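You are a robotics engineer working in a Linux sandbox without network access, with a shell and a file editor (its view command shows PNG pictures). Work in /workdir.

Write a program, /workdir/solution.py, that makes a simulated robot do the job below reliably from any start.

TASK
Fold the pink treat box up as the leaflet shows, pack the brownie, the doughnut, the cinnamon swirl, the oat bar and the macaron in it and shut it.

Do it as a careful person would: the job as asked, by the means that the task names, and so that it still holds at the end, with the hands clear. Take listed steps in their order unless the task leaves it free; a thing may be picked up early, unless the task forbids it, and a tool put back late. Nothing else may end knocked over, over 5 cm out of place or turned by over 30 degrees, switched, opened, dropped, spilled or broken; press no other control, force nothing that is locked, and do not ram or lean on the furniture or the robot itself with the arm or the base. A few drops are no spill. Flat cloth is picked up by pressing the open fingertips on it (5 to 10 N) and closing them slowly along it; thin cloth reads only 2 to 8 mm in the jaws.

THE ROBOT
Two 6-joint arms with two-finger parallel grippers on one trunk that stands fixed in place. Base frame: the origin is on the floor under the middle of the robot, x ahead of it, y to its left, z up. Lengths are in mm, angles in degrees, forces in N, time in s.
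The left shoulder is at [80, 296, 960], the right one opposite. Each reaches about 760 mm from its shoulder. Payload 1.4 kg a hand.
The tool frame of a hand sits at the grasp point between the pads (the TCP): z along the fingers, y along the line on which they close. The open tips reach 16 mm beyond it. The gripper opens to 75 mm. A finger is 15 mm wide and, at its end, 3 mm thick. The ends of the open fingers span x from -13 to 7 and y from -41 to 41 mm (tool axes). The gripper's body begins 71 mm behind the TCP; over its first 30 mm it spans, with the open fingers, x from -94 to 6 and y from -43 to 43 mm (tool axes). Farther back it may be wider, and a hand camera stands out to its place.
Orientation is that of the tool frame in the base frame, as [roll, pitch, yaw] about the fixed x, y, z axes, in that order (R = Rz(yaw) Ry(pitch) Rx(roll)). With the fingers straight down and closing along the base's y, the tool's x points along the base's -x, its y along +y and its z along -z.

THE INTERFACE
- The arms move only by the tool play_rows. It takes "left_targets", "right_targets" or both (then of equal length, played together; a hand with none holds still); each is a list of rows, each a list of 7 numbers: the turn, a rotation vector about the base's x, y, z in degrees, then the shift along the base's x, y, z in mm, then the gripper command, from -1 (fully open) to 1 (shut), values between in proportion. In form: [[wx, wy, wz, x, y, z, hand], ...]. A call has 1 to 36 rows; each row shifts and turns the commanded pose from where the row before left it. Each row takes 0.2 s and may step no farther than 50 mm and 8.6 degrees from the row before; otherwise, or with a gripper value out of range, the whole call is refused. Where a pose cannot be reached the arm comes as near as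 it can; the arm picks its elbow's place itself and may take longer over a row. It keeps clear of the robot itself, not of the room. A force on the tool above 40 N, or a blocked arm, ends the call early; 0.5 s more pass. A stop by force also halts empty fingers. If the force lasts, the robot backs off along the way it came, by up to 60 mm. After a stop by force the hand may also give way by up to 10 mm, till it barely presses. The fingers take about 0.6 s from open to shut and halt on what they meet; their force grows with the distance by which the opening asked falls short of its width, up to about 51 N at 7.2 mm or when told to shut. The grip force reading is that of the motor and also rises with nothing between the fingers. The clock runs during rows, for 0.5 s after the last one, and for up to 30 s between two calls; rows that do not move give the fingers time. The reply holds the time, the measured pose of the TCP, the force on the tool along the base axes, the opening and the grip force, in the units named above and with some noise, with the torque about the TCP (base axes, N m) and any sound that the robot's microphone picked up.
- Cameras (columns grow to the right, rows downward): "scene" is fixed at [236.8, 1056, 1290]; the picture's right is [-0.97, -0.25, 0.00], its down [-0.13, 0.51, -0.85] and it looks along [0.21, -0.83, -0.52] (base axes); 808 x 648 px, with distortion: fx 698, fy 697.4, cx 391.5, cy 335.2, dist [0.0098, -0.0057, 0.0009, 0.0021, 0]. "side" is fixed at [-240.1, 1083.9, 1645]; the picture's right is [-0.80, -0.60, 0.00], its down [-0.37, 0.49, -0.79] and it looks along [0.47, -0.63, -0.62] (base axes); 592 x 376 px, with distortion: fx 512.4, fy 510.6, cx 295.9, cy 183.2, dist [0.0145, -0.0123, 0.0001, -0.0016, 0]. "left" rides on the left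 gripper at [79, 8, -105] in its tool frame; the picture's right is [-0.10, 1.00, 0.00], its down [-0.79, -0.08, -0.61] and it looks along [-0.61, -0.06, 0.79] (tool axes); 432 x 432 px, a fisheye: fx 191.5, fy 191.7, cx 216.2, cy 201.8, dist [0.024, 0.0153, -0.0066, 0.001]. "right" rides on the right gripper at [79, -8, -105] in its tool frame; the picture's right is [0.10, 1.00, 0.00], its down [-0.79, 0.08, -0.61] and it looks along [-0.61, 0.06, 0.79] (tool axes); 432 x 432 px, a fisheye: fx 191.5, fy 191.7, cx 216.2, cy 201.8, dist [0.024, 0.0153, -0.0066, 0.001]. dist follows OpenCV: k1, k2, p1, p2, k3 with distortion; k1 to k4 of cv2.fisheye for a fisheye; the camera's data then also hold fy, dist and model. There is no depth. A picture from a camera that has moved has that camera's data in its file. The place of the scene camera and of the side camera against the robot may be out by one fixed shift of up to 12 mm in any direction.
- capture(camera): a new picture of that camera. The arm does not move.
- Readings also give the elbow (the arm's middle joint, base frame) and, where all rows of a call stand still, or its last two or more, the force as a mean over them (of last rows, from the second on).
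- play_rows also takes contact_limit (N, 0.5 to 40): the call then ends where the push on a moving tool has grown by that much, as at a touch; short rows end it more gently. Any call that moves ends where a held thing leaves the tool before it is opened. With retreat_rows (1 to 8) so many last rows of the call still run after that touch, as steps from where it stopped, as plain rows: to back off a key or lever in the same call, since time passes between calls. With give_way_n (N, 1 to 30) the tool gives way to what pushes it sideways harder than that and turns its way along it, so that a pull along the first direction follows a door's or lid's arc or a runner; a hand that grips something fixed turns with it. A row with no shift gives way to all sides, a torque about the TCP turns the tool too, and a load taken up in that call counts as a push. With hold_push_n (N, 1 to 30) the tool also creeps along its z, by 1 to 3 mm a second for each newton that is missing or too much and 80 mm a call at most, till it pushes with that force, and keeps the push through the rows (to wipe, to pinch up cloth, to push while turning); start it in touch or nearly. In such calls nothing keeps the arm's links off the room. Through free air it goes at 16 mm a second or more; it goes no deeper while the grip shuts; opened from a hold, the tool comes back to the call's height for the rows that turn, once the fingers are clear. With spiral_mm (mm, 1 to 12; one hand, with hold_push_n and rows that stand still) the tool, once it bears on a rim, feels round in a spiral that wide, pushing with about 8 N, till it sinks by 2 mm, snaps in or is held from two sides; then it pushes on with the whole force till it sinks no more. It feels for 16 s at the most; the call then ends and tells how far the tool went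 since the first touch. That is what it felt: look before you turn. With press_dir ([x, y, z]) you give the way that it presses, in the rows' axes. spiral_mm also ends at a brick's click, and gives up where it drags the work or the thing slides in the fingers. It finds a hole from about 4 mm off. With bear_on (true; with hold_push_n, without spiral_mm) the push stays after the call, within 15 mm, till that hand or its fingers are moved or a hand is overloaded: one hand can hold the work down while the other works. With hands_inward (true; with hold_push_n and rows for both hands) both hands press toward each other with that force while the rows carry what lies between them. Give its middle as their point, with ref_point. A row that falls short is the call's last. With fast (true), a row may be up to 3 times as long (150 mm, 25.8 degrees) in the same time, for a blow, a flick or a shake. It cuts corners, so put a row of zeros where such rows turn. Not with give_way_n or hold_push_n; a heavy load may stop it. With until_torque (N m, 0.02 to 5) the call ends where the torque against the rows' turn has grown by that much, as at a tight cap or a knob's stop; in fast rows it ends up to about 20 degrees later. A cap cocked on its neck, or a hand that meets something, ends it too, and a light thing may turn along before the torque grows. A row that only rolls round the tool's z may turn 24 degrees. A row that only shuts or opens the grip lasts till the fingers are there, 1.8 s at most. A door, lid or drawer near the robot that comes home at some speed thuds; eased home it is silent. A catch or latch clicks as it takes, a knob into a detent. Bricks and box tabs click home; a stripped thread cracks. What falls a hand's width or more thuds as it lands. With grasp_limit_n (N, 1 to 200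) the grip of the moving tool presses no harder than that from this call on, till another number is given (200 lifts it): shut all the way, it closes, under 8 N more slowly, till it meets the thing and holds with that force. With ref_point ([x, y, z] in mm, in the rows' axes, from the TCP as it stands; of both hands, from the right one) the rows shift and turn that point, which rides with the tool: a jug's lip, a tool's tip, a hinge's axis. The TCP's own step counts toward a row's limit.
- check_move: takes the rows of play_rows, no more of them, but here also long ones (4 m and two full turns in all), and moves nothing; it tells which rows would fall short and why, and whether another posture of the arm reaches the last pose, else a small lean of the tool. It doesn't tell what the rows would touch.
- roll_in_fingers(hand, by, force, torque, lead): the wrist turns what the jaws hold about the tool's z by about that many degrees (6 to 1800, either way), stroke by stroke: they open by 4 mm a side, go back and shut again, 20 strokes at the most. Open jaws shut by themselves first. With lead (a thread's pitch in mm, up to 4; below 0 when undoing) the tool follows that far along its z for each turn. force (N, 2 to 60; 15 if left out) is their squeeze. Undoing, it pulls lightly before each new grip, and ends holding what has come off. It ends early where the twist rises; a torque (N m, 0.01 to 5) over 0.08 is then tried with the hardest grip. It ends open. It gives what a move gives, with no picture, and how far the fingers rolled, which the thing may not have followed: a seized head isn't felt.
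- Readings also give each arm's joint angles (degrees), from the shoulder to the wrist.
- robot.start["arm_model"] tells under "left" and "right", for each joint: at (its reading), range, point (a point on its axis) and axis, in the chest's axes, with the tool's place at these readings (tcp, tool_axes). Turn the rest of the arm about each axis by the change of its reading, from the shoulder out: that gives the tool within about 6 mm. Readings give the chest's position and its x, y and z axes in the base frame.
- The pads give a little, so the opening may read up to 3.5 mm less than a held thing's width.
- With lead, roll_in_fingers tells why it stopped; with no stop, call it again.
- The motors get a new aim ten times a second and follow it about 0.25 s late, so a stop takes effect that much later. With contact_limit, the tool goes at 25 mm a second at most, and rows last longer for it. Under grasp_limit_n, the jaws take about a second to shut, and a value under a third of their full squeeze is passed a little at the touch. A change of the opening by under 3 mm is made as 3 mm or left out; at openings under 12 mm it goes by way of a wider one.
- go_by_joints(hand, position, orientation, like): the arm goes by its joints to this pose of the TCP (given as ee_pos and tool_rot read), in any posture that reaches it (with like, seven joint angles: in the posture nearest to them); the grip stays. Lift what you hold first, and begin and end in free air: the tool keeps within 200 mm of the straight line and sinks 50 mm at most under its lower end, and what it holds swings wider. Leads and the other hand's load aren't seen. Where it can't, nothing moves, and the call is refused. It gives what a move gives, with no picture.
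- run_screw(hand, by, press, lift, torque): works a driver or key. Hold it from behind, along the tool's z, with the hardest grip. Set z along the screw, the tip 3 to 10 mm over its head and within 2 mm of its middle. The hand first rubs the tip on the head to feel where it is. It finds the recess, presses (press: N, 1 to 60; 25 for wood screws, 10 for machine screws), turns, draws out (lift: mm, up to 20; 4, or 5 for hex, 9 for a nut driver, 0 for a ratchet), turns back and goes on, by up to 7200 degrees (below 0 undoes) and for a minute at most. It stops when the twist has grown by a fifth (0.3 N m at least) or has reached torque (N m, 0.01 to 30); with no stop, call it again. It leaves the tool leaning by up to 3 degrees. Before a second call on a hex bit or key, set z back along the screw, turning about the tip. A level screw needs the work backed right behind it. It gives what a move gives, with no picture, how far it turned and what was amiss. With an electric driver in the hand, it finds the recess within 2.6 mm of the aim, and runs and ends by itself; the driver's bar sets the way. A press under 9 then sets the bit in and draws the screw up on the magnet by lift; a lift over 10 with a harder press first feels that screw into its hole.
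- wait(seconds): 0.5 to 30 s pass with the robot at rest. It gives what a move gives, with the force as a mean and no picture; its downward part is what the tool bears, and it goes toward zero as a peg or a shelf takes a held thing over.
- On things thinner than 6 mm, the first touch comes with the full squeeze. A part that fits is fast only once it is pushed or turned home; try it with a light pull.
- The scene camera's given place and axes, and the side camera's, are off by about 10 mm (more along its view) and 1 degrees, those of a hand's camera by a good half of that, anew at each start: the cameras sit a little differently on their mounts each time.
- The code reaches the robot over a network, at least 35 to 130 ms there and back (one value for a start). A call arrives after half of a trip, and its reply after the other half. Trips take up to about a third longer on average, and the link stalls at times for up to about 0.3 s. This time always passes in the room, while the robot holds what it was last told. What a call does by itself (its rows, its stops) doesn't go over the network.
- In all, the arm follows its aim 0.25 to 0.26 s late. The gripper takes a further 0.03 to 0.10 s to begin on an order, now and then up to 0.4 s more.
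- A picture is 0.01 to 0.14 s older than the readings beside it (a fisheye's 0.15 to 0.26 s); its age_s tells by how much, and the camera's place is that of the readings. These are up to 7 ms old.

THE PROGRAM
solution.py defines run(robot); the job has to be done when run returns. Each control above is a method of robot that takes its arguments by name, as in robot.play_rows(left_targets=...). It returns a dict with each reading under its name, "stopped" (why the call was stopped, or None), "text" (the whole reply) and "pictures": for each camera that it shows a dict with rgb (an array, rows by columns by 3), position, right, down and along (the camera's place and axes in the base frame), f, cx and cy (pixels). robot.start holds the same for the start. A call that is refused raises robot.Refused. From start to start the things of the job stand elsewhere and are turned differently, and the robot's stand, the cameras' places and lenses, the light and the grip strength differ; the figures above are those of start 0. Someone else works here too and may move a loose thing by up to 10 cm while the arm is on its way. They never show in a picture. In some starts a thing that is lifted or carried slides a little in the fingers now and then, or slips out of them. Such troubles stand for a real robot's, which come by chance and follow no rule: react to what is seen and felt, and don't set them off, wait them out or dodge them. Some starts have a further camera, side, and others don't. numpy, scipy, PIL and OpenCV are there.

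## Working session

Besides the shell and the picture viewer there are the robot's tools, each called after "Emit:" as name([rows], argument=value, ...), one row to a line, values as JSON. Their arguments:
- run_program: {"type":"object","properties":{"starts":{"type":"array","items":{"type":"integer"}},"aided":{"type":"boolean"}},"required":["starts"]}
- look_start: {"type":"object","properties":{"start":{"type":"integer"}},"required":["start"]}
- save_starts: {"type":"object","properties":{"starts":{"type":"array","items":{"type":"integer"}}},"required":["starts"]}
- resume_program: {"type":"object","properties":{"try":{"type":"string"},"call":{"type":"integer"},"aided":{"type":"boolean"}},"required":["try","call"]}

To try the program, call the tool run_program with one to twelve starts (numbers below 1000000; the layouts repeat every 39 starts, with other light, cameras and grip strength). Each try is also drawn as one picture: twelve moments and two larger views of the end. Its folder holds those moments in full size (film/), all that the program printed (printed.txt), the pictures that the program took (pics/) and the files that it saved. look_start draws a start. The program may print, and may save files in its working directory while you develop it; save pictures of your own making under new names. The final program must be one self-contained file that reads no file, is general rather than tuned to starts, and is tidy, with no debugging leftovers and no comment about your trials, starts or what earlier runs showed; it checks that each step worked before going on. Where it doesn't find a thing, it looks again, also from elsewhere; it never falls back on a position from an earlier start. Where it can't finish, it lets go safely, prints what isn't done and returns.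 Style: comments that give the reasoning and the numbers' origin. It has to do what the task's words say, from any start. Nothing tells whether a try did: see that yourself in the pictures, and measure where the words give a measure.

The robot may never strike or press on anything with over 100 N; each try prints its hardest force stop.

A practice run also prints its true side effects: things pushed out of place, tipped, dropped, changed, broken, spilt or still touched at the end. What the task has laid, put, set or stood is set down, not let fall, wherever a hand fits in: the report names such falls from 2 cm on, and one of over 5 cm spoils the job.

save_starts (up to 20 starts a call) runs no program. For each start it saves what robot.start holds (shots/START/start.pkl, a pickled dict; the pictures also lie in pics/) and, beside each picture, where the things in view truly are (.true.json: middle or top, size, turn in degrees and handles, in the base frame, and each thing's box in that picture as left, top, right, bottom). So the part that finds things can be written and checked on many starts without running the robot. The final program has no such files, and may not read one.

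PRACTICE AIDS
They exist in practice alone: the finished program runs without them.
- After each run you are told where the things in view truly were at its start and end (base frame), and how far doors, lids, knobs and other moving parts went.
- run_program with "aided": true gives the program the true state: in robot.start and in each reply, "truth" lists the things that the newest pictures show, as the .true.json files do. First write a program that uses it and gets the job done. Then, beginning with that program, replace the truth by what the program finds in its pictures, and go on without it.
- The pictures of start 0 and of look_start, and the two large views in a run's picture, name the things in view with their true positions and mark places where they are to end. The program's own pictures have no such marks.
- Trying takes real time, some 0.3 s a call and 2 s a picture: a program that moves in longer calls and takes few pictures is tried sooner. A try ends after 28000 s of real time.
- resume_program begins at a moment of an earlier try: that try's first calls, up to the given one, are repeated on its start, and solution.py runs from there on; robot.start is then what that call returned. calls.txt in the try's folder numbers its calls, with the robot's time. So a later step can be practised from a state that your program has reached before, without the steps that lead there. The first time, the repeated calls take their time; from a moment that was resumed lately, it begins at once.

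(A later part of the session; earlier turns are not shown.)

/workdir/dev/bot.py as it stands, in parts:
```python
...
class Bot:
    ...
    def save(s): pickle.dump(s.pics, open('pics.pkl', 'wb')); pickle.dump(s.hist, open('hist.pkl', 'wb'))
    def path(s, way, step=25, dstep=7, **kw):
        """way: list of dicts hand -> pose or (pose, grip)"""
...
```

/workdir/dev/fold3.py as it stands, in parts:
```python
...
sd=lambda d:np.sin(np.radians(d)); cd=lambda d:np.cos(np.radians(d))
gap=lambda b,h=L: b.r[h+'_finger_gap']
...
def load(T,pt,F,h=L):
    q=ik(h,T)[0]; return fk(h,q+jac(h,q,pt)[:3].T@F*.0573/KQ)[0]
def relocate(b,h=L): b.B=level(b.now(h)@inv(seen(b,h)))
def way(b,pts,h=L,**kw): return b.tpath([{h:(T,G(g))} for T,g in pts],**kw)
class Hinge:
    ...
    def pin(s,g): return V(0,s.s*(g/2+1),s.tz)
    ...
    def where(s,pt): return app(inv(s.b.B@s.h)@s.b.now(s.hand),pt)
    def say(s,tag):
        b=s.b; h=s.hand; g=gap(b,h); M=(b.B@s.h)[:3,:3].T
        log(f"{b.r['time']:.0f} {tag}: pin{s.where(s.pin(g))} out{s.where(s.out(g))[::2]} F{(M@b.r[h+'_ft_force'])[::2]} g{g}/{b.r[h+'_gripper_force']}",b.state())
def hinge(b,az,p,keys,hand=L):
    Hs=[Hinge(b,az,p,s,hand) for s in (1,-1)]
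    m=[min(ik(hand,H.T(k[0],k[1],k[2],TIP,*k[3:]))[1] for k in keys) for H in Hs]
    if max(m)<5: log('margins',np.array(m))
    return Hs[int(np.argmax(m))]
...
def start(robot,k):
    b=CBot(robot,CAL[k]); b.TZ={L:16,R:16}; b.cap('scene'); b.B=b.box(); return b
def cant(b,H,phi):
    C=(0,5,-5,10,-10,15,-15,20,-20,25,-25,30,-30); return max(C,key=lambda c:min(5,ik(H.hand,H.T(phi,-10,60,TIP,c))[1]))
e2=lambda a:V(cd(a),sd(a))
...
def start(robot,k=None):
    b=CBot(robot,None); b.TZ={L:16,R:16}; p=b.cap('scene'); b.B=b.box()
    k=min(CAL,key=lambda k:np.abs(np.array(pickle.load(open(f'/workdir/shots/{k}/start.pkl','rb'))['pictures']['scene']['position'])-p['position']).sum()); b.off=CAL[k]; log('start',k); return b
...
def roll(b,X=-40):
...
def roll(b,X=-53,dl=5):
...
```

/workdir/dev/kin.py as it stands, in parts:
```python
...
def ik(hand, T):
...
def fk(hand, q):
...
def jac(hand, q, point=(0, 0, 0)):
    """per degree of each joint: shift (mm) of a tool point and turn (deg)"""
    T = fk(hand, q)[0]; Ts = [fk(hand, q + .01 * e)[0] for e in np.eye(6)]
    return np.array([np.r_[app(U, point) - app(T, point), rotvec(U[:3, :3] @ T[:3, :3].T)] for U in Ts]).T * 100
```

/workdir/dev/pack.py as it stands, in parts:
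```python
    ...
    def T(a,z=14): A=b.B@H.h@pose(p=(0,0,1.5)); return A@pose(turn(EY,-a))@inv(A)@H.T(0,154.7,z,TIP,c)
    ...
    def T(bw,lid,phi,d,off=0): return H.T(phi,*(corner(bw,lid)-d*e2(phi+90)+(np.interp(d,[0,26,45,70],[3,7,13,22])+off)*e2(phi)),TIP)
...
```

Emit:
resume_program(try="057_start33", call=124, aided=true)

```text
start 33: the program ran to its end; ended at 334 s after 30 calls; force stops 0; side effects: treat box front is still touched; treat box roll is still touched; treat box inner is still touched; picture: runs/085_start33/film.png
truly, at the start (base frame, mm): pink treat box middle [400.0, 278.0, 741.0], turned 7.0 degrees; brownie middle [222.0, -67.0, 766.0], turned -76.0 degrees; pink treat box inside top [400.0, 280.0, 743.0], turned 7.0 degrees; doughnut middle [305.0, -51.0, 763.0], turned -80.0 degrees; cinnamon swirl middle [389.0, -36.0, 763.0], turned -40.0 degrees; oat bar middle [263.0, -164.0, 763.0], turned 7.0 degrees; macaron middle [381.0, -142.0, 764.0], turned -80.0 degrees; pink treat box left front ear middle [292.0, 158.0, 741.0], turned to -0.0 degrees (shut 90.0, open 0.0); pink treat box wall top middle [418.0, 143.0, 741.0], turned to -0.0 degrees (shut 90.0, open 0.0); pink treat box front wall middle [414.0, 173.0, 741.0], turned to -0.0 degrees (shut 90.0, open 0.0); pink treat box inner wall middle [421.0, 114.0, 741.0], turned to -0.0 degrees (shut 90.0, open 0.0); pink treat box left side middle [278.0, 262.0, 741.0], turned to 0.0 degrees (shut 90.0, open 0.0); serving board middle [313.0, -106.0, 746.0], turned -80.0 degrees; pink treat box right front ear middle [536.0, 189.0, 741.0], turned to -0.0 degrees (shut 90.0, open 0.0); pink treat box left back ear middle [265.0, 366.0, 741.0], turned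 to 0.0 degrees (shut 90.0, open 0.0); pink treat box back wall middle [387.0, 383.0, 741.0], turned to -0.0 degrees (shut 90.0, open 0.0)
truly, at the end (base frame, mm): pink treat box middle [399.0, 301.0, 742.0], turned 0.0 degrees; brownie middle [222.0, -67.0, 766.0], turned -76.0 degrees; pink treat box inside top [399.0, 303.0, 743.0], turned 0.0 degrees; doughnut middle [305.0, -51.0, 763.0], turned -80.0 degrees; cinnamon swirl middle [389.0, -36.0, 763.0], turned -40.0 degrees; oat bar middle [263.0, -164.0, 763.0], turned 7.0 degrees; macaron middle [381.0, -142.0, 764.0], turned -80.0 degrees; pink treat box left front ear middle [329.0, 240.0, 767.0], turned to 118.4 degrees (shut 90.0, open 0.0); pink treat box front wall middle [399.0, 219.0, 768.0], turned to 82.7 degrees (shut 90.0, open 0.0); pink treat box inner wall middle [399.0, 240.0, 795.0], turned to 112.6 degrees (shut 90.0, open 0.0); pink treat box wall top middle [399.0, 215.0, 798.0], turned to -1.0 degrees (shut 90.0, open 0.0); pink treat box left side middle [303.0, 301.0, 768.0], turned to 92.0 degrees (shut 90.0, open 0.0); pink treat box right front ear middle [468.0, 237.0, 768.0], turned to 113.9 degrees (shut 90.0, open 0.0); pink treat box left back ear middle [333.0, 380.0, 767.0], turned to 84.2 degrees (shut 90.0, open 0.0); pink treat box right side middle [495.0, 301.0, 769.0], turned to 90.8 degrees (shut 90.0, open 0.0); pink treat box back wall middle [399.0, 407.0, 742.0], turned to -0.0 degrees (shut 90.0, open 0.0)
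truly, parts that move: pink treat box left front ear turns from 90 (shut) to 0 (open) degrees: -0 at the start, -0 to 131 on the way, 118.4 at the end; pink treat box wall top turns from 90 (shut) to 0 (open) degrees: -0 at the start, -1.9 to 2.3 on the way, -1 at the end; pink treat box front wall turns from 90 (shut) to 0 (open) degrees: -0 at the start, -0 to 89.5 on the way, 82.7 at the end; pink treat box inner wall turns from 90 (shut) to 0 (open) degrees: -0 at the start, -0 to 112.6 on the way, 112.6 at the end; pink treat box left side turns from 90 (shut) to 0 (open) degrees: 0 at the start, 0 to 92 on the way, 92 at the end; pink treat box right front ear turns from 90 (shut) to 0 (open) degrees: -0 at the start, -0 to 127.5 on the way, 113.9 at the end; pink treat box left back ear turns from 90 (shut) to 0 (open) degrees: 0 at the start, 0 to 84.2 on the way, 84.2 at the end; pink treat box back wall turns from 90 (shut) to 0 (open) degrees: -0 at the start, -0 to 1.7 on the way, -0 at the end
```

```bash
cd /workdir && cat $(ls -d runs/* | tail -1)/log.txt | sed -E "s/ (LBE|RBE)=[0-9]+//g" | cut -c1-190
```

```text
start 33
== roll
UNREACH left [-40.8  57.   71.4  89.1  35.1 -53.1] -1.068925728102954
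297 grip: pin[-1.6  0.5 82.6] out[34.4 40.1] F[1.2 0.6] g54.8/16.1 box 393,285,744,0,t1 FW=41 WT=-1 IW=93 LFE=89 RFE=89 LS=79 RS=80
299 carry 56: pin[-17.9  -0.1  75.9] out[28.6 45.4] F[ 2.2 -1.3] g54.6/16.3 box 393,285,743,0,t1 FW=51 WT=1 IW=97 LFE=89 RFE=89 LS=79 RS=80
300 carry 63: pin[-31.2   0.5  66.5] out[22.2 51.1] F[ 1.4 -0.6] g54.6/16.6 box 392,285,744,0,t2 FW=61 WT=2 IW=102 LFE=89 RFE=89 LS=79 RS=80
302 carry 72: pin[-43.7   1.   60.4] out[11.6 54.7] F[ 1.3 -0.2] g54.6/16.8 box 393,289,744,0,t2 FW=69 WT=2 IW=103 LFE=101 RFE=99 LS=80 RS=80 BW=2
303 carry 80: pin[-51.7   1.2  54.3] out[ 3.9 55.5] F[1.2 0.6] g54.6/17.2 box 392,289,743,-1,t1 FW=77 WT=2 IW=103 LFE=113 RFE=110 LS=82 RS=82 BW=1
304 carry 86: pin[-57.5   3.3  48.2] out[-2.  51.9] F[0.8 3. ] g54.6/16.8 box 395,293,741,0,t0 FW=82 WT=2 IW=102 LFE=120 RFE=117 LS=84 RS=84
304 carry 90: pin[-59.8   4.1  48.5] out[-4.3 51.7] F[0.8 2.1] g54.6/16.5 box 395,295,741,0,t0 FW=81 WT=2 IW=102 LFE=119 RFE=116 LS=84 RS=84
305 carry 90: pin[-58.7   4.8  49.2] out[-3.2 51.4] F[0.2 2.7] g54.6/16.8 box 396,296,741,0,t0 FW=80 WT=2 IW=103 LFE=116 RFE=114 LS=84 RS=84
305 there: pin[-43.5  -2.7  49.2] out[12.  51.4] F[0.2 2.7] g54.6/16.8 box 396,296,741,0,t0 FW=80 WT=2 IW=103 LFE=116 RFE=114 LS=84 RS=84
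308 down 46: pin[-52.2  -1.9  44.5] out[ 3.  44.4] F[1.5 7.8] g54.2/17.4 box 397,297,741,0,t0 FW=86 WT=2 IW=102 LFE=125 RFE=122 LS=88 RS=87
310 down 40: pin[-54.7  -1.9  40.4] out[-0.5 39.4] F[ 1.  11.6] g53.3/16.0 box 397,297,741,0,t0 FW=90 WT=-1 IW=106 LFE=131 RFE=128 LS=91 RS=90
312 down 34: pin[-54.3  -2.   34.4] out[-0.2 33.5] F[ 0.8 14.3] g53.1/15.6 box 397,297,741,0,t0 FW=89 WT=-2 IW=107 LFE=130 RFE=127 LS=91 RS=90
314 down 28: pin[-52.9  -2.1  29. ] out[ 0.6 28.2] F[ 0.2 14.9] g52.5/16.6 box 397,297,741,0,t0 FW=88 WT=-2 IW=108 LFE=129 RFE=126 LS=92 RS=91
316 down 22: pin[-51.   -1.6  22. ] out[ 1.4 21.2] F[ 0.4 11. ] g51.4/17.0 box 397,298,741,0,t0 FW=86 WT=-1 IW=108 LFE=125 RFE=121 LS=91 RS=90
318 down 16: pin[-49.4  -1.5  15.6] out[ 2.2 14.6] F[ 0.4 13.7] g50.6/16.9 box 397,298,741,0,t0 FW=85 IW=108 LFE=124 RFE=120 LS=91 RS=90
320 down 11: pin[-48.6  -1.8  11.2] out[2.4 9.7] F[-0.9 11.9] g50.0/16.3 box 397,298,741,0,t0 FW=84 IW=109 LFE=123 RFE=119 LS=91 RS=90
322 down 7: pin[-46.7  -1.8   7.8] out[3.3 5.6] F[-0.3 11.2] g49.1/16.2 box 397,298,741,0,t0 FW=83 IW=110 LFE=122 RFE=118 LS=92 RS=90
323 down 4: pin[-45.8  -1.6   4.2] out[3.4 1.4] F[-1.8  9. ] g48.3/17.0 box 397,298,741,0,t0 FW=82 IW=111 LFE=120 RFE=116 LS=92 RS=91
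325 shut 48: pin[-50.3  -0.7   3.4] out[-1.   1.8] F[2.  4.9] g48.3/22.4 box 397,300,741,0,t0 FW=83 IW=111 LFE=121 RFE=115 LS=92 RS=91
327 shut 48: pin[-50.5   1.2   3.8] out[-1.2  2. ] F[-0.1  1.6] g48.3/28.0 box 399,301,742,0,t0 FW=83 IW=112 LFE=120 RFE=114 LS=92 RS=91
329 shut 48: pin[-50.6   1.2   3.6] out[-1.4  1.9] F[1.5 5.2] g48.3/33.8 box 399,301,741,0,t0 FW=83 WT=-1 IW=112 LFE=120 RFE=114 LS=92 RS=91
331 shut 48: pin[-50.5   1.2   3.4] out[-1.2  1.8] F[1.9 3.8] g48.3/33.3 box 399,301,741,0,t0 FW=83 WT=-1 IW=112 LFE=119 RFE=114 LS=92 RS=91
332 shut 48: pin[-50.4   1.2   3.4] out[-1.1  1.8] F[1.4 3.9] g48.3/34.0 box 399,301,741,0,t0 FW=83 WT=-1 IW=112 LFE=119 RFE=114 LS=92 RS=91
334 shut 48: pin[-49.8   1.2   3.7] out[-0.7  2.1] F[1.2 3.8] g48.1/46.0 box 399,301,742,0,t0 FW=83 WT=-1 IW=113 LFE=118 RFE=114 LS=92 RS=91
```

```bash
cd /workdir
cat runs/050_start33/log.txt | sed -E "s/ (LBE|RBE)=[0-9]+//g" | cut -c1-170 | tail -22; tail -32 runs/050_start33/calls.txt | cut -c1-110 | head -16;  grep -n "under" -B3 runs/050_start1/log.txt | cut -c1-200; tail -32 runs/050_start1/calls.txt | cut -c1-110 | head -16
```

```text
Thu Dec 31 19:02:35 2026
  ! right hand out of reach, approached as far as the arm can : row 5 (row 5: joint 4 at its end (1 is at the shoulder); short by 4.0 mm and 3.0 degrees)
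STOP 
  ! right hand out of reach, approached as far as the arm can : row 3 (row 3: joint 4 at its end (1 is at the shoulder); short by 7.0 mm and 7.0 degrees)
STOP 
left [-0.17, -0.33, 0.2, 0.72, -0.9, 1.57, 3.13, 2.09, -1.7, 0.66, -3.6, -2.79, -0.41, -0.39, -0.11] [1.2 1.1 1.1 1.7 1.3 1.1]
right [-1.2, 1.34, -0.68, 1.27, 1.47, -1.76, 5.58, -1.87, -3.85, -3.11, 6.03, -6.93, 1.12, 0.17, -0.03] [2.  3.  0.9 4.8 0.8 1.5]
== WT
61 bite: pin[-12.6  -0.4  -0.4] out[54.1 -3.3] F[ 5.7 23.5] g65.7/6.7 box 400,277,742,7,t0 
64 top: pin[-8.9  1.3  1. ] out[34.  30.1] F[ 5.2 14.2] g50.8/0.1 box 400,284,741,7,t0 IW=8
66 let go: pin[-11.8  -0.6  13.9] out[46.3 55.3] F[ 0.5 -1.3] g70.3/0.0 box 399,287,742,7,t0 IW=7
73 bite: pin[-10.9  -0.3   0.2] out[56.6 -2.7] F[ 3.8 23.4] g66.6/8.2 box 399,286,742,7,t0 IW=7
76 top: pin[-9.7  0.9  2.3] out[27.4 37.9] F[ 5.1 11.9] g50.4/4.0 box 398,297,741,7,t0 WT=13 IW=43
78 let go: pin[-12.6  -1.6  15.1] out[36.1 66.7] F[ 0.8 -1.3] g69.9/0.1 box 397,298,742,7,t0 IW=16
Thu Dec 31 19:04:01 2026
28 34.0 s capture
29 35.6 s play_rows
30 36.6 s wait
31 36.7 s capture
32 38.1 s play_rows
33 39.1 s wait
34 39.2 s capture
35 41.4 s play_rows
36 42.4 s wait
37 42.5 s capture
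38 43.7 s play_rows
39 44.7 s wait
40 44.8 s capture
41 46.8 s play_rows
42 47.8 s wait
43 47.9 s capture
28 35.7 s capture
29 38.1 s play_rows
30 39.2 s wait
31 39.3 s capture
32 41.5 s play_rows
33 42.6 s wait
34 42.7 s capture
35 44.9 s play_rows
36 46.0 s wait
37 46.1 s capture
38 48.5 s play_rows
39 49.6 s wait
40 49.7 s capture
41 51.3 s play_rows
42 52.4 s wait
43 52.5 s capture
```

```bash
cd /workdir && tail -28 runs/047_start1/calls.txt | tr '\n' ';'; echo; cat runs/052_start1/log.txt runs/053_start1/log.txt runs/054_start1/log.txt | sed -E "s/ (LBE|RBE|LFE|RFE)=[0-9]+//g" | cut -c1-170 | head -40; cat tools/fitguard.py | head -40; ls runs/047_start1/pics | tail
```

```text
136 274.7 s play_rows;137 274.8 s capture;138 274.9 s capture;139 277.4 s play_rows;140 277.5 s capture;141 279.8 s play_rows;142 285.1 s play_rows;143 285.2 s capture;144 288.2 s play_rows;145 290.2 s play_rows;146 291.6 s play_rows;147 292.9 s play_rows;148 294.3 s play_rows;149 295.9 s play_rows;150 299.3 s play_rows;151 302.3 s play_rows;152 305.1 s play_rows;153 307.9 s play_rows;154 310.6 s play_rows;155 310.6 s capture;156 314.3 s play_rows;157 316.3 s play_rows;158 318.6 s play_rows;159 320.4 s play_rows;160 320.5 s capture;161 320.6 s capture;162 323.0 s play_rows;163 323.1 s capture;
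margins [  3.9 -20.6]
cant 30
326 moved: pin[-5.9 -0.7 20.3] out[ 3.6 20.2] F[-3.3  3.4] g8.5/36.0 box 377,128,744,-20,t1 FW=90 WT=59 IW=120 LS=88 RS=88 BW=-2
328 upright: pin[-8.5 -1.4 13.2] out[ 3.9 13.2] F[2.1 1.5] g11.4/3.1 box 377,126,742,-19,t0 FW=90 WT=56 IW=120 LS=88 RS=88
330 cant -15 [-0.  -0.5 -0. ] [-0.1 15.8 -0.2]: pin[-8.2 -2.4 12.3] out[ 4.  12.3] F[3.2 4.7] g11.2/2.3 box 377,126,742,-19,t0 FW=90 WT=56 IW=120 LS=88 RS=88
332 cant -20 [-0.3 -1.4 -0.1] [-0.1 20.4 -0.2]: pin[-8.2 -1.6 18.7] out[ 4.2 18.7] F[-0.7 14.6] g11.4/2.7 box 377,126,749,-19,t5 FW=90 WT=56 IW=120 LS=88 RS=88 BW=1
333 cant -23 [-0.3 -1.6 -0.2] [ 0.1 23.6 -0.3]: pin[-8.6 -1.2 22.7] out[ 3.6 22.7] F[ 3.2 17.7] g11.2/1.7 box 378,126,754,-19,t8 FW=90 WT=56 IW=120 LS=88 RS=88
335 cant -25 [-0.5 -1.9  0. ] [-0.7 25.6 -0.3]: pin[-9.  -0.7 25.2] out[ 3.5 25.1] F[ 2.9 21.9] g11.5/4.3 box 379,126,757,-19,t9 FW=90 WT=56 IW=120 LS=88 RS=88
UNREACH right [37.8 89.  13.8 92.8 22.4 53.8] -4.80162927563083
UNREACH right [37.8 89.  13.8 92.8 22.4 53.8] -4.80162927563083
UNREACH right [37.8 89.  13.8 92.8 22.4 53.8] -4.80162927563083
UNREACH right [37.8 89.  13.8 92.8 22.4 53.8] -4.80162927563083
336 cant -27 [-0.5 -2.1 -0.1] [-0.8 27.4 -0.5]: pin[-8.  -0.8 26.9] out[ 4.5 26.7] F[ 1.2 22. ] g11.5/3.8 box 379,125,760,-19,t11 FW=90 WT=56 IW=120 LS=88 RS=88
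UNREACH right [37.6 89.5 13.8 93.  23.1 53.4] -5.046564909090179
UNREACH right [37.6 89.5 13.8 93.  23.1 53.4] -5.046564909090179
UNREACH right [37.6 89.5 13.8 93.  23.1 53.4] -5.046564909090179
UNREACH right [37.6 89.5 13.8 93.  23.1 53.4] -5.046564909090179
338 cant -28 [-0.7 -2.4  0.1] [-1.3 28.1 -0.6]: pin[-7.9 -1.  27.1] out[ 4.9 26.7] F[ 1.9 25.4] g11.8/5.8 box 379,125,761,-19,t12 FW=90 WT=56 IW=120 LS=88 RS=88
341 held: pin[-8.  -1.2 27.3] out[ 4.8 26.9] F[ 1.6 25.7] g11.8/5.0 box 379,126,761,-19,t12 FW=90 WT=56 IW=120 LS=88 RS=88
343 open: pin[-15.6  -3.5  15.8] out[10.  15.5] F[-2.1  1.9] g24.6/1.4 box 371,122,742,-14,t0 FW=89 WT=48 IW=113 LS=87 RS=88
  ! left hand out of reach, approached as far as the arm can : row 5 (row 5: the arm would meet the other arm; short by 41.0 mm and 0.0 degrees)
STOP 
box 371,230,742,0,t0 FW=90 WT=58 IW=121 LS=88 RS=88
327 slid: pin[-6.  32.6 19.1] out[ 3.2 19.1] F[-0.7  5. ] g8.2/44.8 box 372,229,742,0,t0 FW=90 WT=58 IW=121 LS=88 RS=88
330 moved: pin[-5.6 32.  18.1] out[ 3.6 17.7] F[-4.5  5.1] g8.2/44.3 box 357,143,746,-22,t3 FW=90 WT=59 IW=120 LS=88 RS=88
  ! right hand out of reach, approached as far as the arm can : row 2 (row 2: the arm would meet the robot's body; short by 4.0 mm and 0.0 degrees)
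STOP 
box 338,147,742,-22,t0 FW=90 WT=57 IW=121 LS=88 RS=88 FL=1
import sys,re,pickle,collections; sys.path.insert(0,'/workdir/dev')
from kin import *
from scipy.optimize import least_squares
D=pickle.load(open('/workdir/runs/011_start21/guard.pkl','rb'))
S=[];cnt=collections.Counter();body=[]
for g,T,u,t in D:
    m=re.findall(r'(left|right) hand would fall short: [^(]*\(row (\d+): ([^;]*); short by ([\d.]+)',t)
    if not m: k,why=36,'free'
    else:
        h,k,why,sh=min(m,key=lambda a:int(a[1])); k=int(k)
    cnt[why,k>1]+=1
    P={h:pose(p=-s*u*(k-1-(.5 if m else 0)))@T[h] for h,s in (('left',1),('right',-1))}
    if k>1 and why in('free','the arm would meet the other arm'): S.append((g,P,why=='free'))
    if 'body' in why: body.append((h,k,P[h]))
print(cnt)
for h,k,T in body[:12]: q=ik(h,T)[0]; print(h,k,q,np.array(fk(h,q)[1][2:]).ravel(),app(T,(79,0,-105)))
def fr(h,T):
    q=ik(h,T)[0]; s,el,j4,w=fk(h,q)[1]; n=V(-np.sin(np.radians(q[0])),np.cos(np.radians(q[0])),0)
    d=unit(w-j4); f=unit(j4-el); m=np.diag([1,1 if h=='left' else -1,1,1])
    return [T@m,pose(np.c_[np.cross(n,d),n,d],w)@m,pose(np.c_[np.cross(n,f),n,f],j4)@m]
F={h:np.array([fr(h,s[1][h]) for s in S]) for h in MOUNT}; G=np.array([(1-s[0])/2*37.5 for s in S]); free=np.array([s[2] for s in S])
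# frame, x,y,z,r, finger sign
sp=[(0,0,3,0,18,1),(0,0,-3,0,18,-1),(0,-10,10,-45,28,1),(0,-10,-10,-45,28,-1),(0,-70,10,-55,25,1),(0,-70,-10,-55,25,-1),(0,-44,0,-85,62,0),(0,-44,0,-130,45,0),(0,-44,0,-170,50,0),(0,88,8,-115,32,0),(0,35,4,-115,20,0),(1,-55,0,0,45,0),(1,-35,0,-45,40,0),(2,0,0,0,50,0),(2,0,0,-60,38,0),(2,0,0,-120,38,0)]
sp=np.array(sp,float); x0=sp[:,1:5].ravel(); fi=sp[:,0].astype(int)
def dist(x):
    x=x.reshape(-1,4); p=x[None,:,:3]+G[:,None,None]*sp[None,:,5:6]*EY
    W={h:np.einsum('nkij,nkj->nki',F[h][:,fi][...,:3,:3],p)+F[h][:,fi][...,:3,3] for h in F}
    return (np.linalg.norm(W['left'][:,:,None]-W['right'][:,None],axis=3)-x[:,3,None]-x[:,3]).reshape(len(G),-1)
def res(x):
    d=dist(x).min(1); return np.r_[np.where(free,np.minimum(d,0),d)/3,(x-x0)/12]
r=least_squares(res,x0,loss='soft_l1',max_nfev=40); d=dist(r.x)
use=np.bincount(np.r_[np.divmod(d[~free].argmin(1),len(sp))],minlength=len(sp))
print(np.c_[fi,r.x.reshape(-1,4),use]); print(np.percentile(d.min(1)[~free],[0,1,10,50,90,99,100]),np.percentile(d.min(1)[free],[0,1,10,50]))
175_right.json
175_right.png
189_scene.json
189_scene.png
194_scene.json
194_scene.png
195_left.json
195_left.png
197_scene.json
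197_scene.png
```

```bash
cd /workdir && cat > solution.py <<'E'
import sys; sys.path.insert(0,'/workdir/dev')
from pack import *
def run(robot):
    b=start(robot); b.strict=1; relocate(b,R); log(b.B[:3,3])
    H=hinge(b,-90,(0,-79),[(-35,120,5),(-35,-20,75),(0,0,15,20)],R); M=(b.B@H.h)[:3,:3]
    def P(phi,u,z,pt,fz=0,fu=0): return load(H.T(phi,u,z-.2*fz,pt,cant(b,H,phi)),pt,M@V(fu,0,-fz),R)
    for u,z in ((-18,78),(-10,70),(-5,65)): way(b,[(P(-20,u,z,TIP,3,-3),0)]*2,R,step=6); H.say('slide')
    for k in (.25,.5,.75,1,1): way(b,[(P(-20,-5-3*k,65-8*k,TIP,3+23*k,-3-7*k),0)]*6,R,step=6); H.say(f'press {k}')
    b.cap('scene'); b.cap(R)
    for u,z,f in ((-8,60,8),(-18,66,3),(-30,70,2),(-38,68,2)): way(b,[(P(-15,u,z,TIP,f,-3),0)]*2,R,step=6); H.say('out')
    for i in range(8):
        g=gap(b,R); u,_,z=H.where(H.pin(g)); ab=180+np.degrees(np.arctan2(58-z,-u-3))
        if ab>242: break
        u,z=V(-3,58)+38*e2(ab+2); g=min(70,-u+25)
        way(b,[(P(0,u,z,H.pin(g),-cd(ab)*16,-sd(ab)*8),g)]*8,R,step=6,dstep=4); H.say(f'press {ab:.0f}')
    for z,g in [(22,28),(17,18),(17,11),(17,0)]:
        way(b,[(P(0,3-g/2-3*(g<10),z,TIP),g)]*6,R,step=6,dstep=4); H.say(f'shut {g}')
    b.cap('scene'); b.save()
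E
```

```text
(no output)
```

Emit:
resume_program(try="047_start1", call=147, aided=true)

```text
start 1: the program ran to its end; ended at 341 s after 29 calls; force stops 0; side effects: treat box is still touched; treat box inner is still touched; picture: runs/086_start1/film.png
truly, at the start (base frame, mm): pink treat box middle [395.0, 230.0, 741.0], turned -2.0 degrees; brownie middle [275.0, -77.0, 766.0], turned -86.0 degrees; pink treat box inside top [395.0, 232.0, 743.0], turned -2.0 degrees; doughnut middle [359.0, -76.0, 763.0], turned -90.0 degrees; cinnamon swirl middle [445.0, -76.0, 763.0], turned -50.0 degrees; oat bar middle [299.0, -180.0, 763.0], turned -3.0 degrees; macaron middle [419.0, -179.0, 764.0], turned -90.0 degrees; pink treat box front wall middle [391.0, 124.0, 741.0], turned to -0.0 degrees (shut 90.0, open 0.0); pink treat box wall top middle [390.0, 95.0, 741.0], turned to -0.0 degrees (shut 90.0, open 0.0); pink treat box left front ear middle [268.0, 130.0, 741.0], turned to -0.0 degrees (shut 90.0, open 0.0); pink treat box left side middle [272.0, 235.0, 741.0], turned to 0.0 degrees (shut 90.0, open 0.0); pink treat box inner wall middle [389.0, 65.0, 741.0], turned to -0.0 degrees (shut 90.0, open 0.0); pink treat box right front ear middle [514.0, 120.0, 741.0], turned to -0.0 degrees (shut 90.0, open 0.0); pink treat box right side middle [518.0, 225.0, 741.0], turned to 0.0 degrees (shut 90.0, open 0.0); pink treat box back wall middle [400.0, 336.0, 741.0], turned to -0.0 degrees (shut 90.0, open 0.0); pink treat box left back ear middle [277.0, 340.0, 741.0], turned to 0.0 degrees (shut 90.0, open 0.0)
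truly, at the end (base frame, mm): pink treat box middle [381.0, 227.0, 741.0], turned 2.0 degrees; brownie middle [275.0, -77.0, 766.0], turned -86.0 degrees; pink treat box inside top [381.0, 229.0, 743.0], turned 2.0 degrees; doughnut middle [359.0, -76.0, 763.0], turned -90.0 degrees; cinnamon swirl middle [445.0, -76.0, 763.0], turned -50.0 degrees; oat bar middle [299.0, -180.0, 763.0], turned -3.0 degrees; macaron middle [419.0, -179.0, 764.0], turned -90.0 degrees; pink treat box inner wall middle [383.0, 162.0, 776.0], turned to 127.3 degrees (shut 90.0, open 0.0); pink treat box front wall middle [383.0, 148.0, 768.0], turned to 90.3 degrees (shut 90.0, open 0.0); pink treat box wall top middle [383.0, 150.0, 798.0], turned to 30.0 degrees (shut 90.0, open 0.0); pink treat box left front ear middle [315.0, 149.0, 769.0], turned to 89.7 degrees (shut 90.0, open 0.0); pink treat box right front ear middle [451.0, 153.0, 769.0], turned to 89.7 degrees (shut 90.0, open 0.0); pink treat box back wall middle [378.0, 333.0, 742.0], turned to 0.0 degrees (shut 90.0, open 0.0); pink treat box right back ear middle [447.0, 310.0, 769.0], turned to 79.4 degrees (shut 90.0, open 0.0); pink treat box left back ear middle [310.0, 306.0, 769.0], turned to 79.0 degrees (shut 90.0, open 0.0); pink treat box right side middle [478.0, 230.0, 768.0], turned to 87.8 degrees (shut 90.0, open 0.0)
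truly, parts that move: pink treat box front wall turns from 90 (shut) to 0 (open) degrees: -0 at the start, -0.1 to 92.8 on the way, 90.3 at the end; pink treat box wall top turns from 90 (shut) to 0 (open) degrees: -0 at the start, -0 to 33.4 on the way, 30 at the end; pink treat box left front ear turns from 90 (shut) to 0 (open) degrees: -0 at the start, -1.6 to 150.8 on the way, 89.7 at the end; pink treat box left side turns from 90 (shut) to 0 (open) degrees: 0 at the start, 0 to 135.6 on the way, 82.6 at the end; pink treat box inner wall turns from 90 (shut) to 0 (open) degrees: -0 at the start, -0 to 129 on the way, 127.3 at the end; pink treat box right front ear turns from 90 (shut) to 0 (open) degrees: -0 at the start, -2.8 to 153 on the way, 89.7 at the end; pink treat box right side turns from 90 (shut) to 0 (open) degrees: 0 at the start, 0 to 136.5 on the way, 87.8 at the end; pink treat box back wall turns from 90 (shut) to 0 (open) degrees: -0 at the start, -0.1 to -0 on the way, 0 at the end
```

```bash
cd /workdir && cat $(ls -d runs/* | tail -1)/log.txt | sed -E "s/ (LBE|RBE)=[0-9]+//g" | cut -c1-190
```

```text
start 1
[383.5 231.  740. ]
margins [  2.  -21.5]
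295 slide: pin[-24.4   0.1  77.8] out[-23.4  77.4] F[-2.2  4.3] g0.0/43.4 box 381,231,741,2,t0 FW=87 WT=13 IW=50 LFE=89 RFE=89 RS=77
296 slide: pin[-23.3   2.3  72.1] out[-22.4  71.8] F[-3.4  5.6] g0.0/43.0 box 381,231,741,2,t0 FW=86 WT=14 IW=60 LFE=88 RFE=88 RS=77
297 slide: pin[-18.3   2.2  66.9] out[-17.4  66.5] F[-3.1  6. ] g0.0/43.7 box 381,231,741,2,t0 FW=80 WT=14 IW=76 LFE=87 RFE=87 RS=77
299 press 0.25: pin[-18.7   1.6  64.4] out[-17.7  64. ] F[-0.7  9.2] g0.0/43.4 box 381,231,741,2,t0 FW=80 WT=14 IW=78 LFE=87 RFE=87 RS=77
301 press 0.5: pin[-26.5   1.8  59.9] out[-25.6  59.5] F[-1.6 11.1] g0.0/43.5 box 381,231,741,2,t0 FW=88 WT=12 IW=81 LFE=99 RFE=99 RS=78
303 press 0.75: pin[-30.3   1.7  55.9] out[-29.4  55.5] F[-0.2 15.3] g0.0/42.9 box 381,231,741,2,t0 FW=93 WT=12 IW=82 LFE=106 RFE=106 RS=80
305 press 1: pin[-30.5   1.4  53.5] out[-29.6  53.1] F[ 2.1 21.6] g0.0/43.6 box 381,231,741,2,t0 FW=93 WT=13 IW=82 LFE=106 RFE=106 RS=81
307 press 1: pin[-30.2   1.3  53. ] out[-29.3  52.6] F[ 1.2 19.7] g0.0/43.4 box 381,231,741,2,t0 FW=92 WT=13 IW=84 LFE=106 RFE=105 RS=81
309 out: pin[-22.8   1.6  58. ] out[-21.9  57.7] F[1.3 6.5] g0.0/44.1 box 381,231,741,2,t0 FW=84 WT=13 IW=90 LFE=93 RFE=88 RS=81
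310 out: pin[-22.9  -0.3  62.1] out[-21.9  61.9] F[3.4 3.1] g0.0/43.7 box 381,231,741,2,t0 FW=81 WT=11 IW=90 LFE=88 RFE=88 RS=81
UNREACH right [52.7 78.6 13.8 68.1  2.8 52.1] -0.9020964031898302
UNREACH right [52.7 78.6 13.8 68.1  2.8 52.1] -0.9020964031898302
312 out: pin[-30.2  -1.   66.8] out[-29.2  66.5] F[2.5 2.5] g0.0/43.5 box 381,231,741,2,t0 FW=88 WT=9 IW=78 LFE=89 RFE=89 RS=81
UNREACH right [53.2 78.9 13.8 67.8  2.6 52.6] -0.9177995211937855
UNREACH right [53.2 78.9 13.8 67.8  2.6 52.6] -0.9177995211937855
313 out: pin[-33.5  -1.5  61.8] out[-32.5  61.6] F[0.5 2. ] g0.0/44.0 box 381,231,741,2,t0 FW=91 WT=10 IW=86 LFE=91 RFE=91 RS=81
317 press 173: pin[-78.3  -0.2  63.9] out[-13.8  54.1] F[-8.7 14.3] g64.3/0.1 box 381,231,741,2,t0 FW=85 WT=11 IW=97 LFE=88 LS=82 RS=82
319 press 175: pin[-77.7  -0.   61.2] out[-13.1  51.6] F[-9.4 13.9] g64.3/0.0 box 381,231,741,2,t0 FW=85 WT=11 IW=102 LFE=89 LS=83 RS=83
321 press 178: pin[-77.9  -0.1  59.5] out[-13.3  50. ] F[-8.9 13.8] g64.3/0.1 box 381,231,741,2,t0 FW=86 WT=11 IW=107 LFE=89 RFE=89 RS=84
323 press 179: pin[-78.    0.7  57. ] out[-13.4  47.4] F[-9.3 10. ] g64.3/0.0 box 381,231,741,2,t0 FW=88 WT=10 IW=116 LFE=89 RFE=89 RS=85
326 press 181: pin[-72.3   0.1  49.3] out[-7.5 41.1] F[-9.1  6.1] g64.3/0.1 box 381,228,741,2,t0 FW=90 WT=17 IW=129 LFE=90 RFE=90 RS=87
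328 press 187: pin[-70.4  -0.   46.1] out[-5.5 38.5] F[-7.9  8. ] g64.3/0.0 box 381,227,741,2,t0 FW=90 WT=26 IW=128 LFE=90 RFE=90 RS=87
330 press 190: pin[-68.9  -0.1  44. ] out[-4.  36.8] F[-10.1  11.5] g64.3/0.1 box 381,227,741,2,t0 FW=90 WT=33 IW=126 LFE=90 RFE=90 RS=87
332 press 192: pin[-68.7  -0.   43.6] out[-3.9 36.4] F[-8.1 12.4] g64.3/0.1 box 381,227,741,2,t0 FW=90 WT=33 IW=126 LFE=90 RFE=90 RS=88
335 shut 28: pin[-43.6   4.1  24.8] out[-14.8  22.8] F[-7.2  6.2] g27.9/0.1 box 381,227,741,2,t0 FW=90 WT=33 IW=125 LFE=90 RFE=90 RS=88
337 shut 18: pin[-34.5   5.1  21.1] out[-16.1  19.8] F[-8.   6.3] g17.4/0.0 box 381,227,741,2,t0 FW=90 WT=31 IW=126 LFE=90 RFE=90 RS=88
339 shut 11: pin[-28.2   5.   19.9] out[-16.3  19. ] F[-7.3  5.5] g10.9/0.1 box 381,227,741,2,t0 FW=90 WT=30 IW=126 LFE=90 RFE=90 RS=88
341 shut 0: pin[-17.    4.6  17.2] out[-16.   17.1] F[-6.4  4.1] g0.0/44.1 box 381,227,741,2,t0 FW=90 WT=30 IW=127 LFE=90 RFE=90 RS=88
```

```bash
cd /workdir
mkdir -p src && cat > src/1_geom.py <<'E'
"""Fold the pink treat box, pack the five treats in it and shut it.

The blank is modelled as rigid panels on hinges and is followed with the hand cameras, which
also calibrate the arms against it.  Creased card springs back about half way, so each flap is
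folded well past its final angle.  Every step is checked by sight, feel or sound and is tried
again where it has not worked.  Units are mm, degrees, N and s throughout.
"""
import itertools

import cv2
import numpy as np
from scipy.optimize import least_squares
from scipy.spatial.transform import Rotation


class Failed(Exception):
    """A step cannot be completed."""


class Stopped(Exception):
    """A move ended early; the step that made it may begin again."""


# ------------------------------------------------------------------------------- geometry

EX, EY, EZ = np.eye(3)
TABLE = 740.0                       # height of the table top, as measured by touch


def vec(*a):
    return np.array(a, float)


def sin(deg):
    return np.sin(np.radians(deg))


def cos(deg):
    return np.cos(np.radians(deg))


def polar(deg):
    return vec(cos(deg), sin(deg))


def bearing(v):
    return np.degrees(np.arctan2(v[1], v[0]))


def norm(v):
    return np.linalg.norm(v, axis=-1)


def turn(axis, deg=1.0):
    """Rotation matrix about a unit axis, or of a rotation vector in degrees."""
    return cv2.Rodrigues(np.radians(deg) * np.asarray(axis, float))[0]


def rotvec(R):
    return np.degrees(Rotation.from_matrix(R[:3, :3]).as_rotvec())


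def pose(R=np.eye(3), p=(0, 0, 0)):
    T = np.eye(4)
    T[:3, :3], T[:3, 3] = R, p
    return T


def shift(*p):
    return pose(p=p)


def planar(x, y, yaw, z=0.0):
    return pose(turn(EZ, yaw), (x, y, z))


def twist(x):
    """The pose given by a rotation vector and a shift."""
    return pose(turn(x[:3]), x[3:6])


def inv(T):
    return pose(T[:3, :3].T, -T[:3, :3].T @ T[:3, 3])


def apply(T, p):
    return np.asarray(p, float) @ T[:3, :3].T + T[:3, 3]


def yaw_of(T):
    return bearing(T[:3, 0])


def climb(score, x, steps, levels):
    """Maximise a score that has no derivative: pattern search with halving steps."""
    x, best = np.array(x, float), score(x)
    for level in range(levels):
        for _ in range(12):
            before = best
            for step in np.diag(steps) / 2 ** level:
                for trial in (x + step, x - step):
                    value = score(trial)
                    if value > best:
                        x, best = trial, value
                        break
            if best == before:
                break
    return x, best


# ------------------------------------------------------------------------------- the arms

# Link lengths, mounts and joint ranges are those of robot.start["arm_model"], reduced to a
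# closed form: a slewing joint, three joints in an upright plane, a side swing and a roll.
MOUNT = {"left": vec(60, 300, 960), "right": vec(60, -300, 960)}
UPPER_ARM, FOREARM, WRIST, ELBOW_CRANK = 264.0, 252.2, 74.0, 13.76
WRIST_TO_TCP = vec(44, 0, 166.3)
JOINT_MIN, JOINT_MAX = vec(-148, -88, 2, -88, -88, -118), vec(148, 118, 175, 88, 88, 118)
# N mm per degree, from how far the joints give under known forces.
STIFFNESS = np.radians(vec(400, 380, 420, 15, 14.3, 11)) * 1000
TIP = vec(0, 0, 16)                 # midway between the fingertips, in the tool frame
DOWN = np.diag([-1.0, 1.0, -1.0])   # fingers straight down, closing along y


def forward(side, q):
    """Tool pose at the joint angles q."""
    out, across = vec(*polar(q[0]), 0), vec(*polar(q[0] + 90), 0)

    def link(elevation):
        return cos(elevation) * out + sin(elevation) * EZ

    last = 90 - q[1] - q[2] - q[3]
    wrist = (MOUNT[side] + 20 * out + UPPER_ARM * link(90 - q[1])
             + FOREARM * link(90 + ELBOW_CRANK - q[1] - q[2]) + WRIST * link(last))
    z = cos(q[4]) * link(last) + sin(q[4]) * across
    y = cos(q[4]) * across - sin(q[4]) * link(last)
    R = np.column_stack([link(last - 90), y, z]) @ turn(EZ, q[5])
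    return pose(R, wrist + R @ WRIST_TO_TCP)


def solve(side, T):
    """Joint angles for a tool pose, and how many degrees are left to the nearest limit."""
    x, z = T[:3, 0], T[:3, 2]
    wrist = apply(T, -WRIST_TO_TCP) - MOUNT[side]
    slew = bearing(wrist)
    out, across = vec(*polar(slew), 0), vec(*polar(slew + 90), 0)
    swing = np.degrees(np.arcsin(np.clip(z @ across, -1, 1)))
    last = bearing((-z[2], z @ out)) - 90
    span = vec(wrist @ out - 20, wrist[2]) - WRIST * polar(last)
    bend = (span @ span - UPPER_ARM ** 2 - FOREARM ** 2) / (2 * UPPER_ARM * FOREARM)
    bend = np.degrees(np.arccos(np.clip(bend, -1, 1)))
    lift = 90 - bearing(span) - bearing(vec(UPPER_ARM, 0) + FOREARM * polar(bend))
    elbow = bend + ELBOW_CRANK
    unrolled = sin(last) * out - cos(last) * EZ
    q = vec(slew, lift, elbow, 90 - last - lift - elbow, swing,
            bearing((unrolled @ x, -unrolled @ T[:3, 1])))
    stretch = (UPPER_ARM + FOREARM - norm(span)) / 2        # 2 mm of reach count as a degree
    return q, min((q - JOINT_MIN).min(), (JOINT_MAX - q).min(), stretch)


def joints(side, T):
    return solve(side, T)[0]


def margin(side, T):
    """Positive where the arm can take the pose, within its limits and clear of the trunk."""
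    # The trunk as check_move guards it: a beam in front of it and the foot of the arm.
    camera = apply(T, (79, 0, -105))
    knuckles = apply(T, [(x, y, -60) for x in (0, -85) for y in (-55, 55)])
    trunk = min(norm(np.maximum(camera[::2] - (158, 832), 0)) - 36,
                norm((camera - MOUNT[side])[:2]) - 95,
                (knuckles[:, 0] - 178 + 0.6 * np.maximum(0, knuckles[:, 2] - 875)).min())
    return min(solve(side, T)[1], trunk)


def loaded(side, T, force, point=TIP):
    """The pose to command so that the soft arm, held at T, pushes with that force at a point."""
    q = joints(side, T)
    here = apply(forward(side, q), point)
    levers = np.array([apply(forward(side, q + 0.01 * e), point) - here for e in np.eye(6)])
    return forward(side, q + levers @ force / np.radians(0.01) / STIFFNESS)


def hanging(yaw=0.0, lean=0.0, toward=0.0):
    """Fingers down and turned by yaw, then swung by lean to point toward a bearing."""
    return turn(vec(*polar(toward - 90), 0), lean) @ turn(EZ, yaw) @ DOWN


def tool_at(R, p, point=TIP):
    """The pose with orientation R that has that point of the tool at p."""
    return pose(R, np.asarray(p, float) - R @ point)


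def finger_thickness(height):
    """Thickness of a finger at a height over its tip, as the cameras show it."""
    return np.interp(height, [0, 26, 45, 70], [3, 7, 13, 22])


E
cat > /tmp/t.py <<'E'
import sys; sys.path.insert(0,'/workdir/dev')
import kin, numpy as np, time
exec(open('/workdir/src/1_geom.py').read())
rng=np.random.default_rng(0); e=0
KQ=np.radians(vec(400,380,420,15,14.3,11))
for i in range(200):
    q=rng.uniform([-60,0,30,-60,-70,-110],[60,80,120,80,70,110]); T=kin.fk('left',q)[0]
    F=vec(3,2,-10)
    e=max(e,abs(T-forward('left',q)).max(),abs(kin.ik('left',T)[0]-joints('left',T)).max())
    q=kin.ik('left',T)[0]; e2=abs(kin.fk('left',q+kin.jac('left',q,TIP)[:3].T@F*.0573/KQ)[0]-loaded('left',T,F)).max()
print(e,e2)
t=time.time(); [loaded('left',T,F) for i in range(100)]; print((time.time()-t)*10,'ms')
t=time.time(); [margin('left',T) for i in range(100)]; print((time.time()-t)*10,'ms')
E
cd /tmp && python3 t.py; cd /workdir; grep -h -E "bite|top|nip|up:|over|free|==" runs/055_start33/log.txt | cut -c1-150 | head -40
```

```text
2.2737367544323206e-13 0.003962530163335032
0.7367682456970215 ms
0.09627819061279297 ms
== IW
7 bite: pin[-5.3  0.2  0.4] out[50.1 -2.1] F[ 2.3 21.6] g54.4/16.3 box 401,276,742,7,t0 
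10 top: pin[-5.8  0.1  0.9] out[40.1 28.4] F[ 1.  20.4] g52.5/14.6 box 401,276,742,7,t0 WT=10 IW=26
20 bite: pin[-4.6 -1.   0.4] out[50.1 -2. ] F[ 3.8 22. ] g53.8/17.3 box 400,277,742,7,t0 IW=7
23 top: pin[-1.2 -0.1  4.9] out[30.5 37.3] F[ 3.7 15. ] g44.3/16.0 box 400,278,742,7,t0 WT=7 IW=50
33 nip: pin[12.9 -0.8 11.7] out[40.8 11.9] F[ 2.5 12.8] g26.9/21.9 box 400,283,742,7,t0 IW=30
39 up: pin[-3.8 -1.5 38.3] out[-0.3 38.3] F[-0.6  5.4] g2.5/19.5 box 399,285,742,7,t0 WT=9 IW=78
43 over: pin[-30.9  -0.8  19.7] out[-29.2  22.5] F[1.1 2.5] g2.3/21.4 box 400,279,742,8,t0 WT=8 IW=142
54 free: pin[-20.4  -1.2  67.7] out[20.5 65.6] F[-0.6 -1.1] g39.9/0.0 box 400,280,742,7,t0 IW=83
== LS
64 bite: pin[-4.8  0.4  0.4] out[53.9 -1.8] F[ 4.5 26.1] g57.8/10.5 box 401,281,741,7,t0 IW=83
68 top: pin[-2.9 -0.8  1.4] out[30.9 20.9] F[ 3.  16.5] g38.0/0.0 box 404,281,741,7,t0 IW=83 LS=11
77 bite: pin[-5.5 -0.6 -0.6] out[51.8 -2.5] F[ 3.4 27.5] g56.3/17.0 box 406,282,741,8,t0 IW=83 LS=11
81 top: pin[-0.1 -0.2  6.9] out[30.1 38.1] F[-0.7 12.8] g42.4/15.7 box 406,282,741,8,t0 IW=83 LS=63
92 nip: pin[7.  0.6 7.1] out[43.7  7.5] F[ 3.9 16.2] g35.7/20.4 box 408,282,741,7,t0 IW=83 LS=32
97 up: pin[-4.1  0.5 30.6] out[-0.6 30.6] F[1.3 1.7] g2.5/22.4 box 410,281,742,7,t0 IW=83 LS=88
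100 over: pin[-24.2   0.3  21.8] out[-21.7  24.3] F[2.6 3.2] g2.5/22.2 box 411,280,741,7,t0 IW=83 LS=135
109 free: pin[-21.1   0.6  64.3] out[19.7 62.3] F[ 0.3 -1.1] g39.9/0.1 box 409,280,742,7,t0 IW=83 LFE=-1 LBE=-1 LS=79
== RS
118 bite: pin[-7.5  0.2  0. ] out[51.  -2.4] F[ 2.3 18.2] g57.5/15.4 box 408,280,741,7,t0 IW=83 RS=1
121 top: pin[-8.4  0.4 -0.6] out[26.7 19.3] F[-1.  18.5] g39.3/0.0 box 407,280,741,7,t0 IW=83 LS=78 RS=8
132 bite: pin[-8.2 -0.4 -0. ] out[51.1 -2.6] F[ 3.5 19.5] g58.4/16.6 box 406,280,741,7,t0 IW=83 RS=9
135 top: pin[-6.2 -0.2  3. ] out[26.3 35.4] F[ 2.9 11.2] g44.9/12.2 box 400,280,741,6,t0 IW=83 LS=78 RS=55
146 nip: pin[12.  -1.7 13. ] out[39.5 13.3] F[ 1.2 13. ] g26.5/22.2 box 395,280,741,6,t0 IW=83 RS=35
151 up: pin[-4.4 -1.4 36.5] out[-0.9 36.4] F[0.9 3.3] g2.5/20.3 box 395,279,741,6,t0 IW=83 LS=78 RS=88
154 over: pin[-26.3  -2.3  25.2] out[-23.9  27.7] F[-2.  4.] g2.5/22.5 box 399,278,742,7,t0 IW=83 RFE=-1 LBE=-1 RBE=-1 LS=78 RS=135
163 free: pin[-22.2  -1.   65.9] out[18.8 63.7] F[ 0.4 -0.9] g40.1/0.0 box 401,278,742,6,t0 IW=83 RFE=-1 RBE=-1 LS=78 RS=79
== RFE [-54.1  10.7]
== LFE [ 36.2 -61.4]
== LBE [-60.4  32.1]
== RBE [ 23.3 -55.7]
== FW
248 bite: pin[-4.9  0.4  0.7] out[60.7 -2. ] F[ 3. 22.] g64.7/16.6 box 391,268,742,0,t0 WT=1 IW=91 LFE=89 RFE=89 LBE=84 RBE=89 LS=79 RS=80
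252 top: pin[-0.1  0.5  5.8] out[37.1 43.8] F[ 3.2 12.7] g52.1/11.9 box 391,270,741,0,t0 FW=47 WT=6 IW=100 LFE=89 RFE=89 LBE=84 RBE=89 LS=79 RS=80
== roll
STOP stopped in row 4 (left hand): the force on the tool passed its limit at 46 N (th
```

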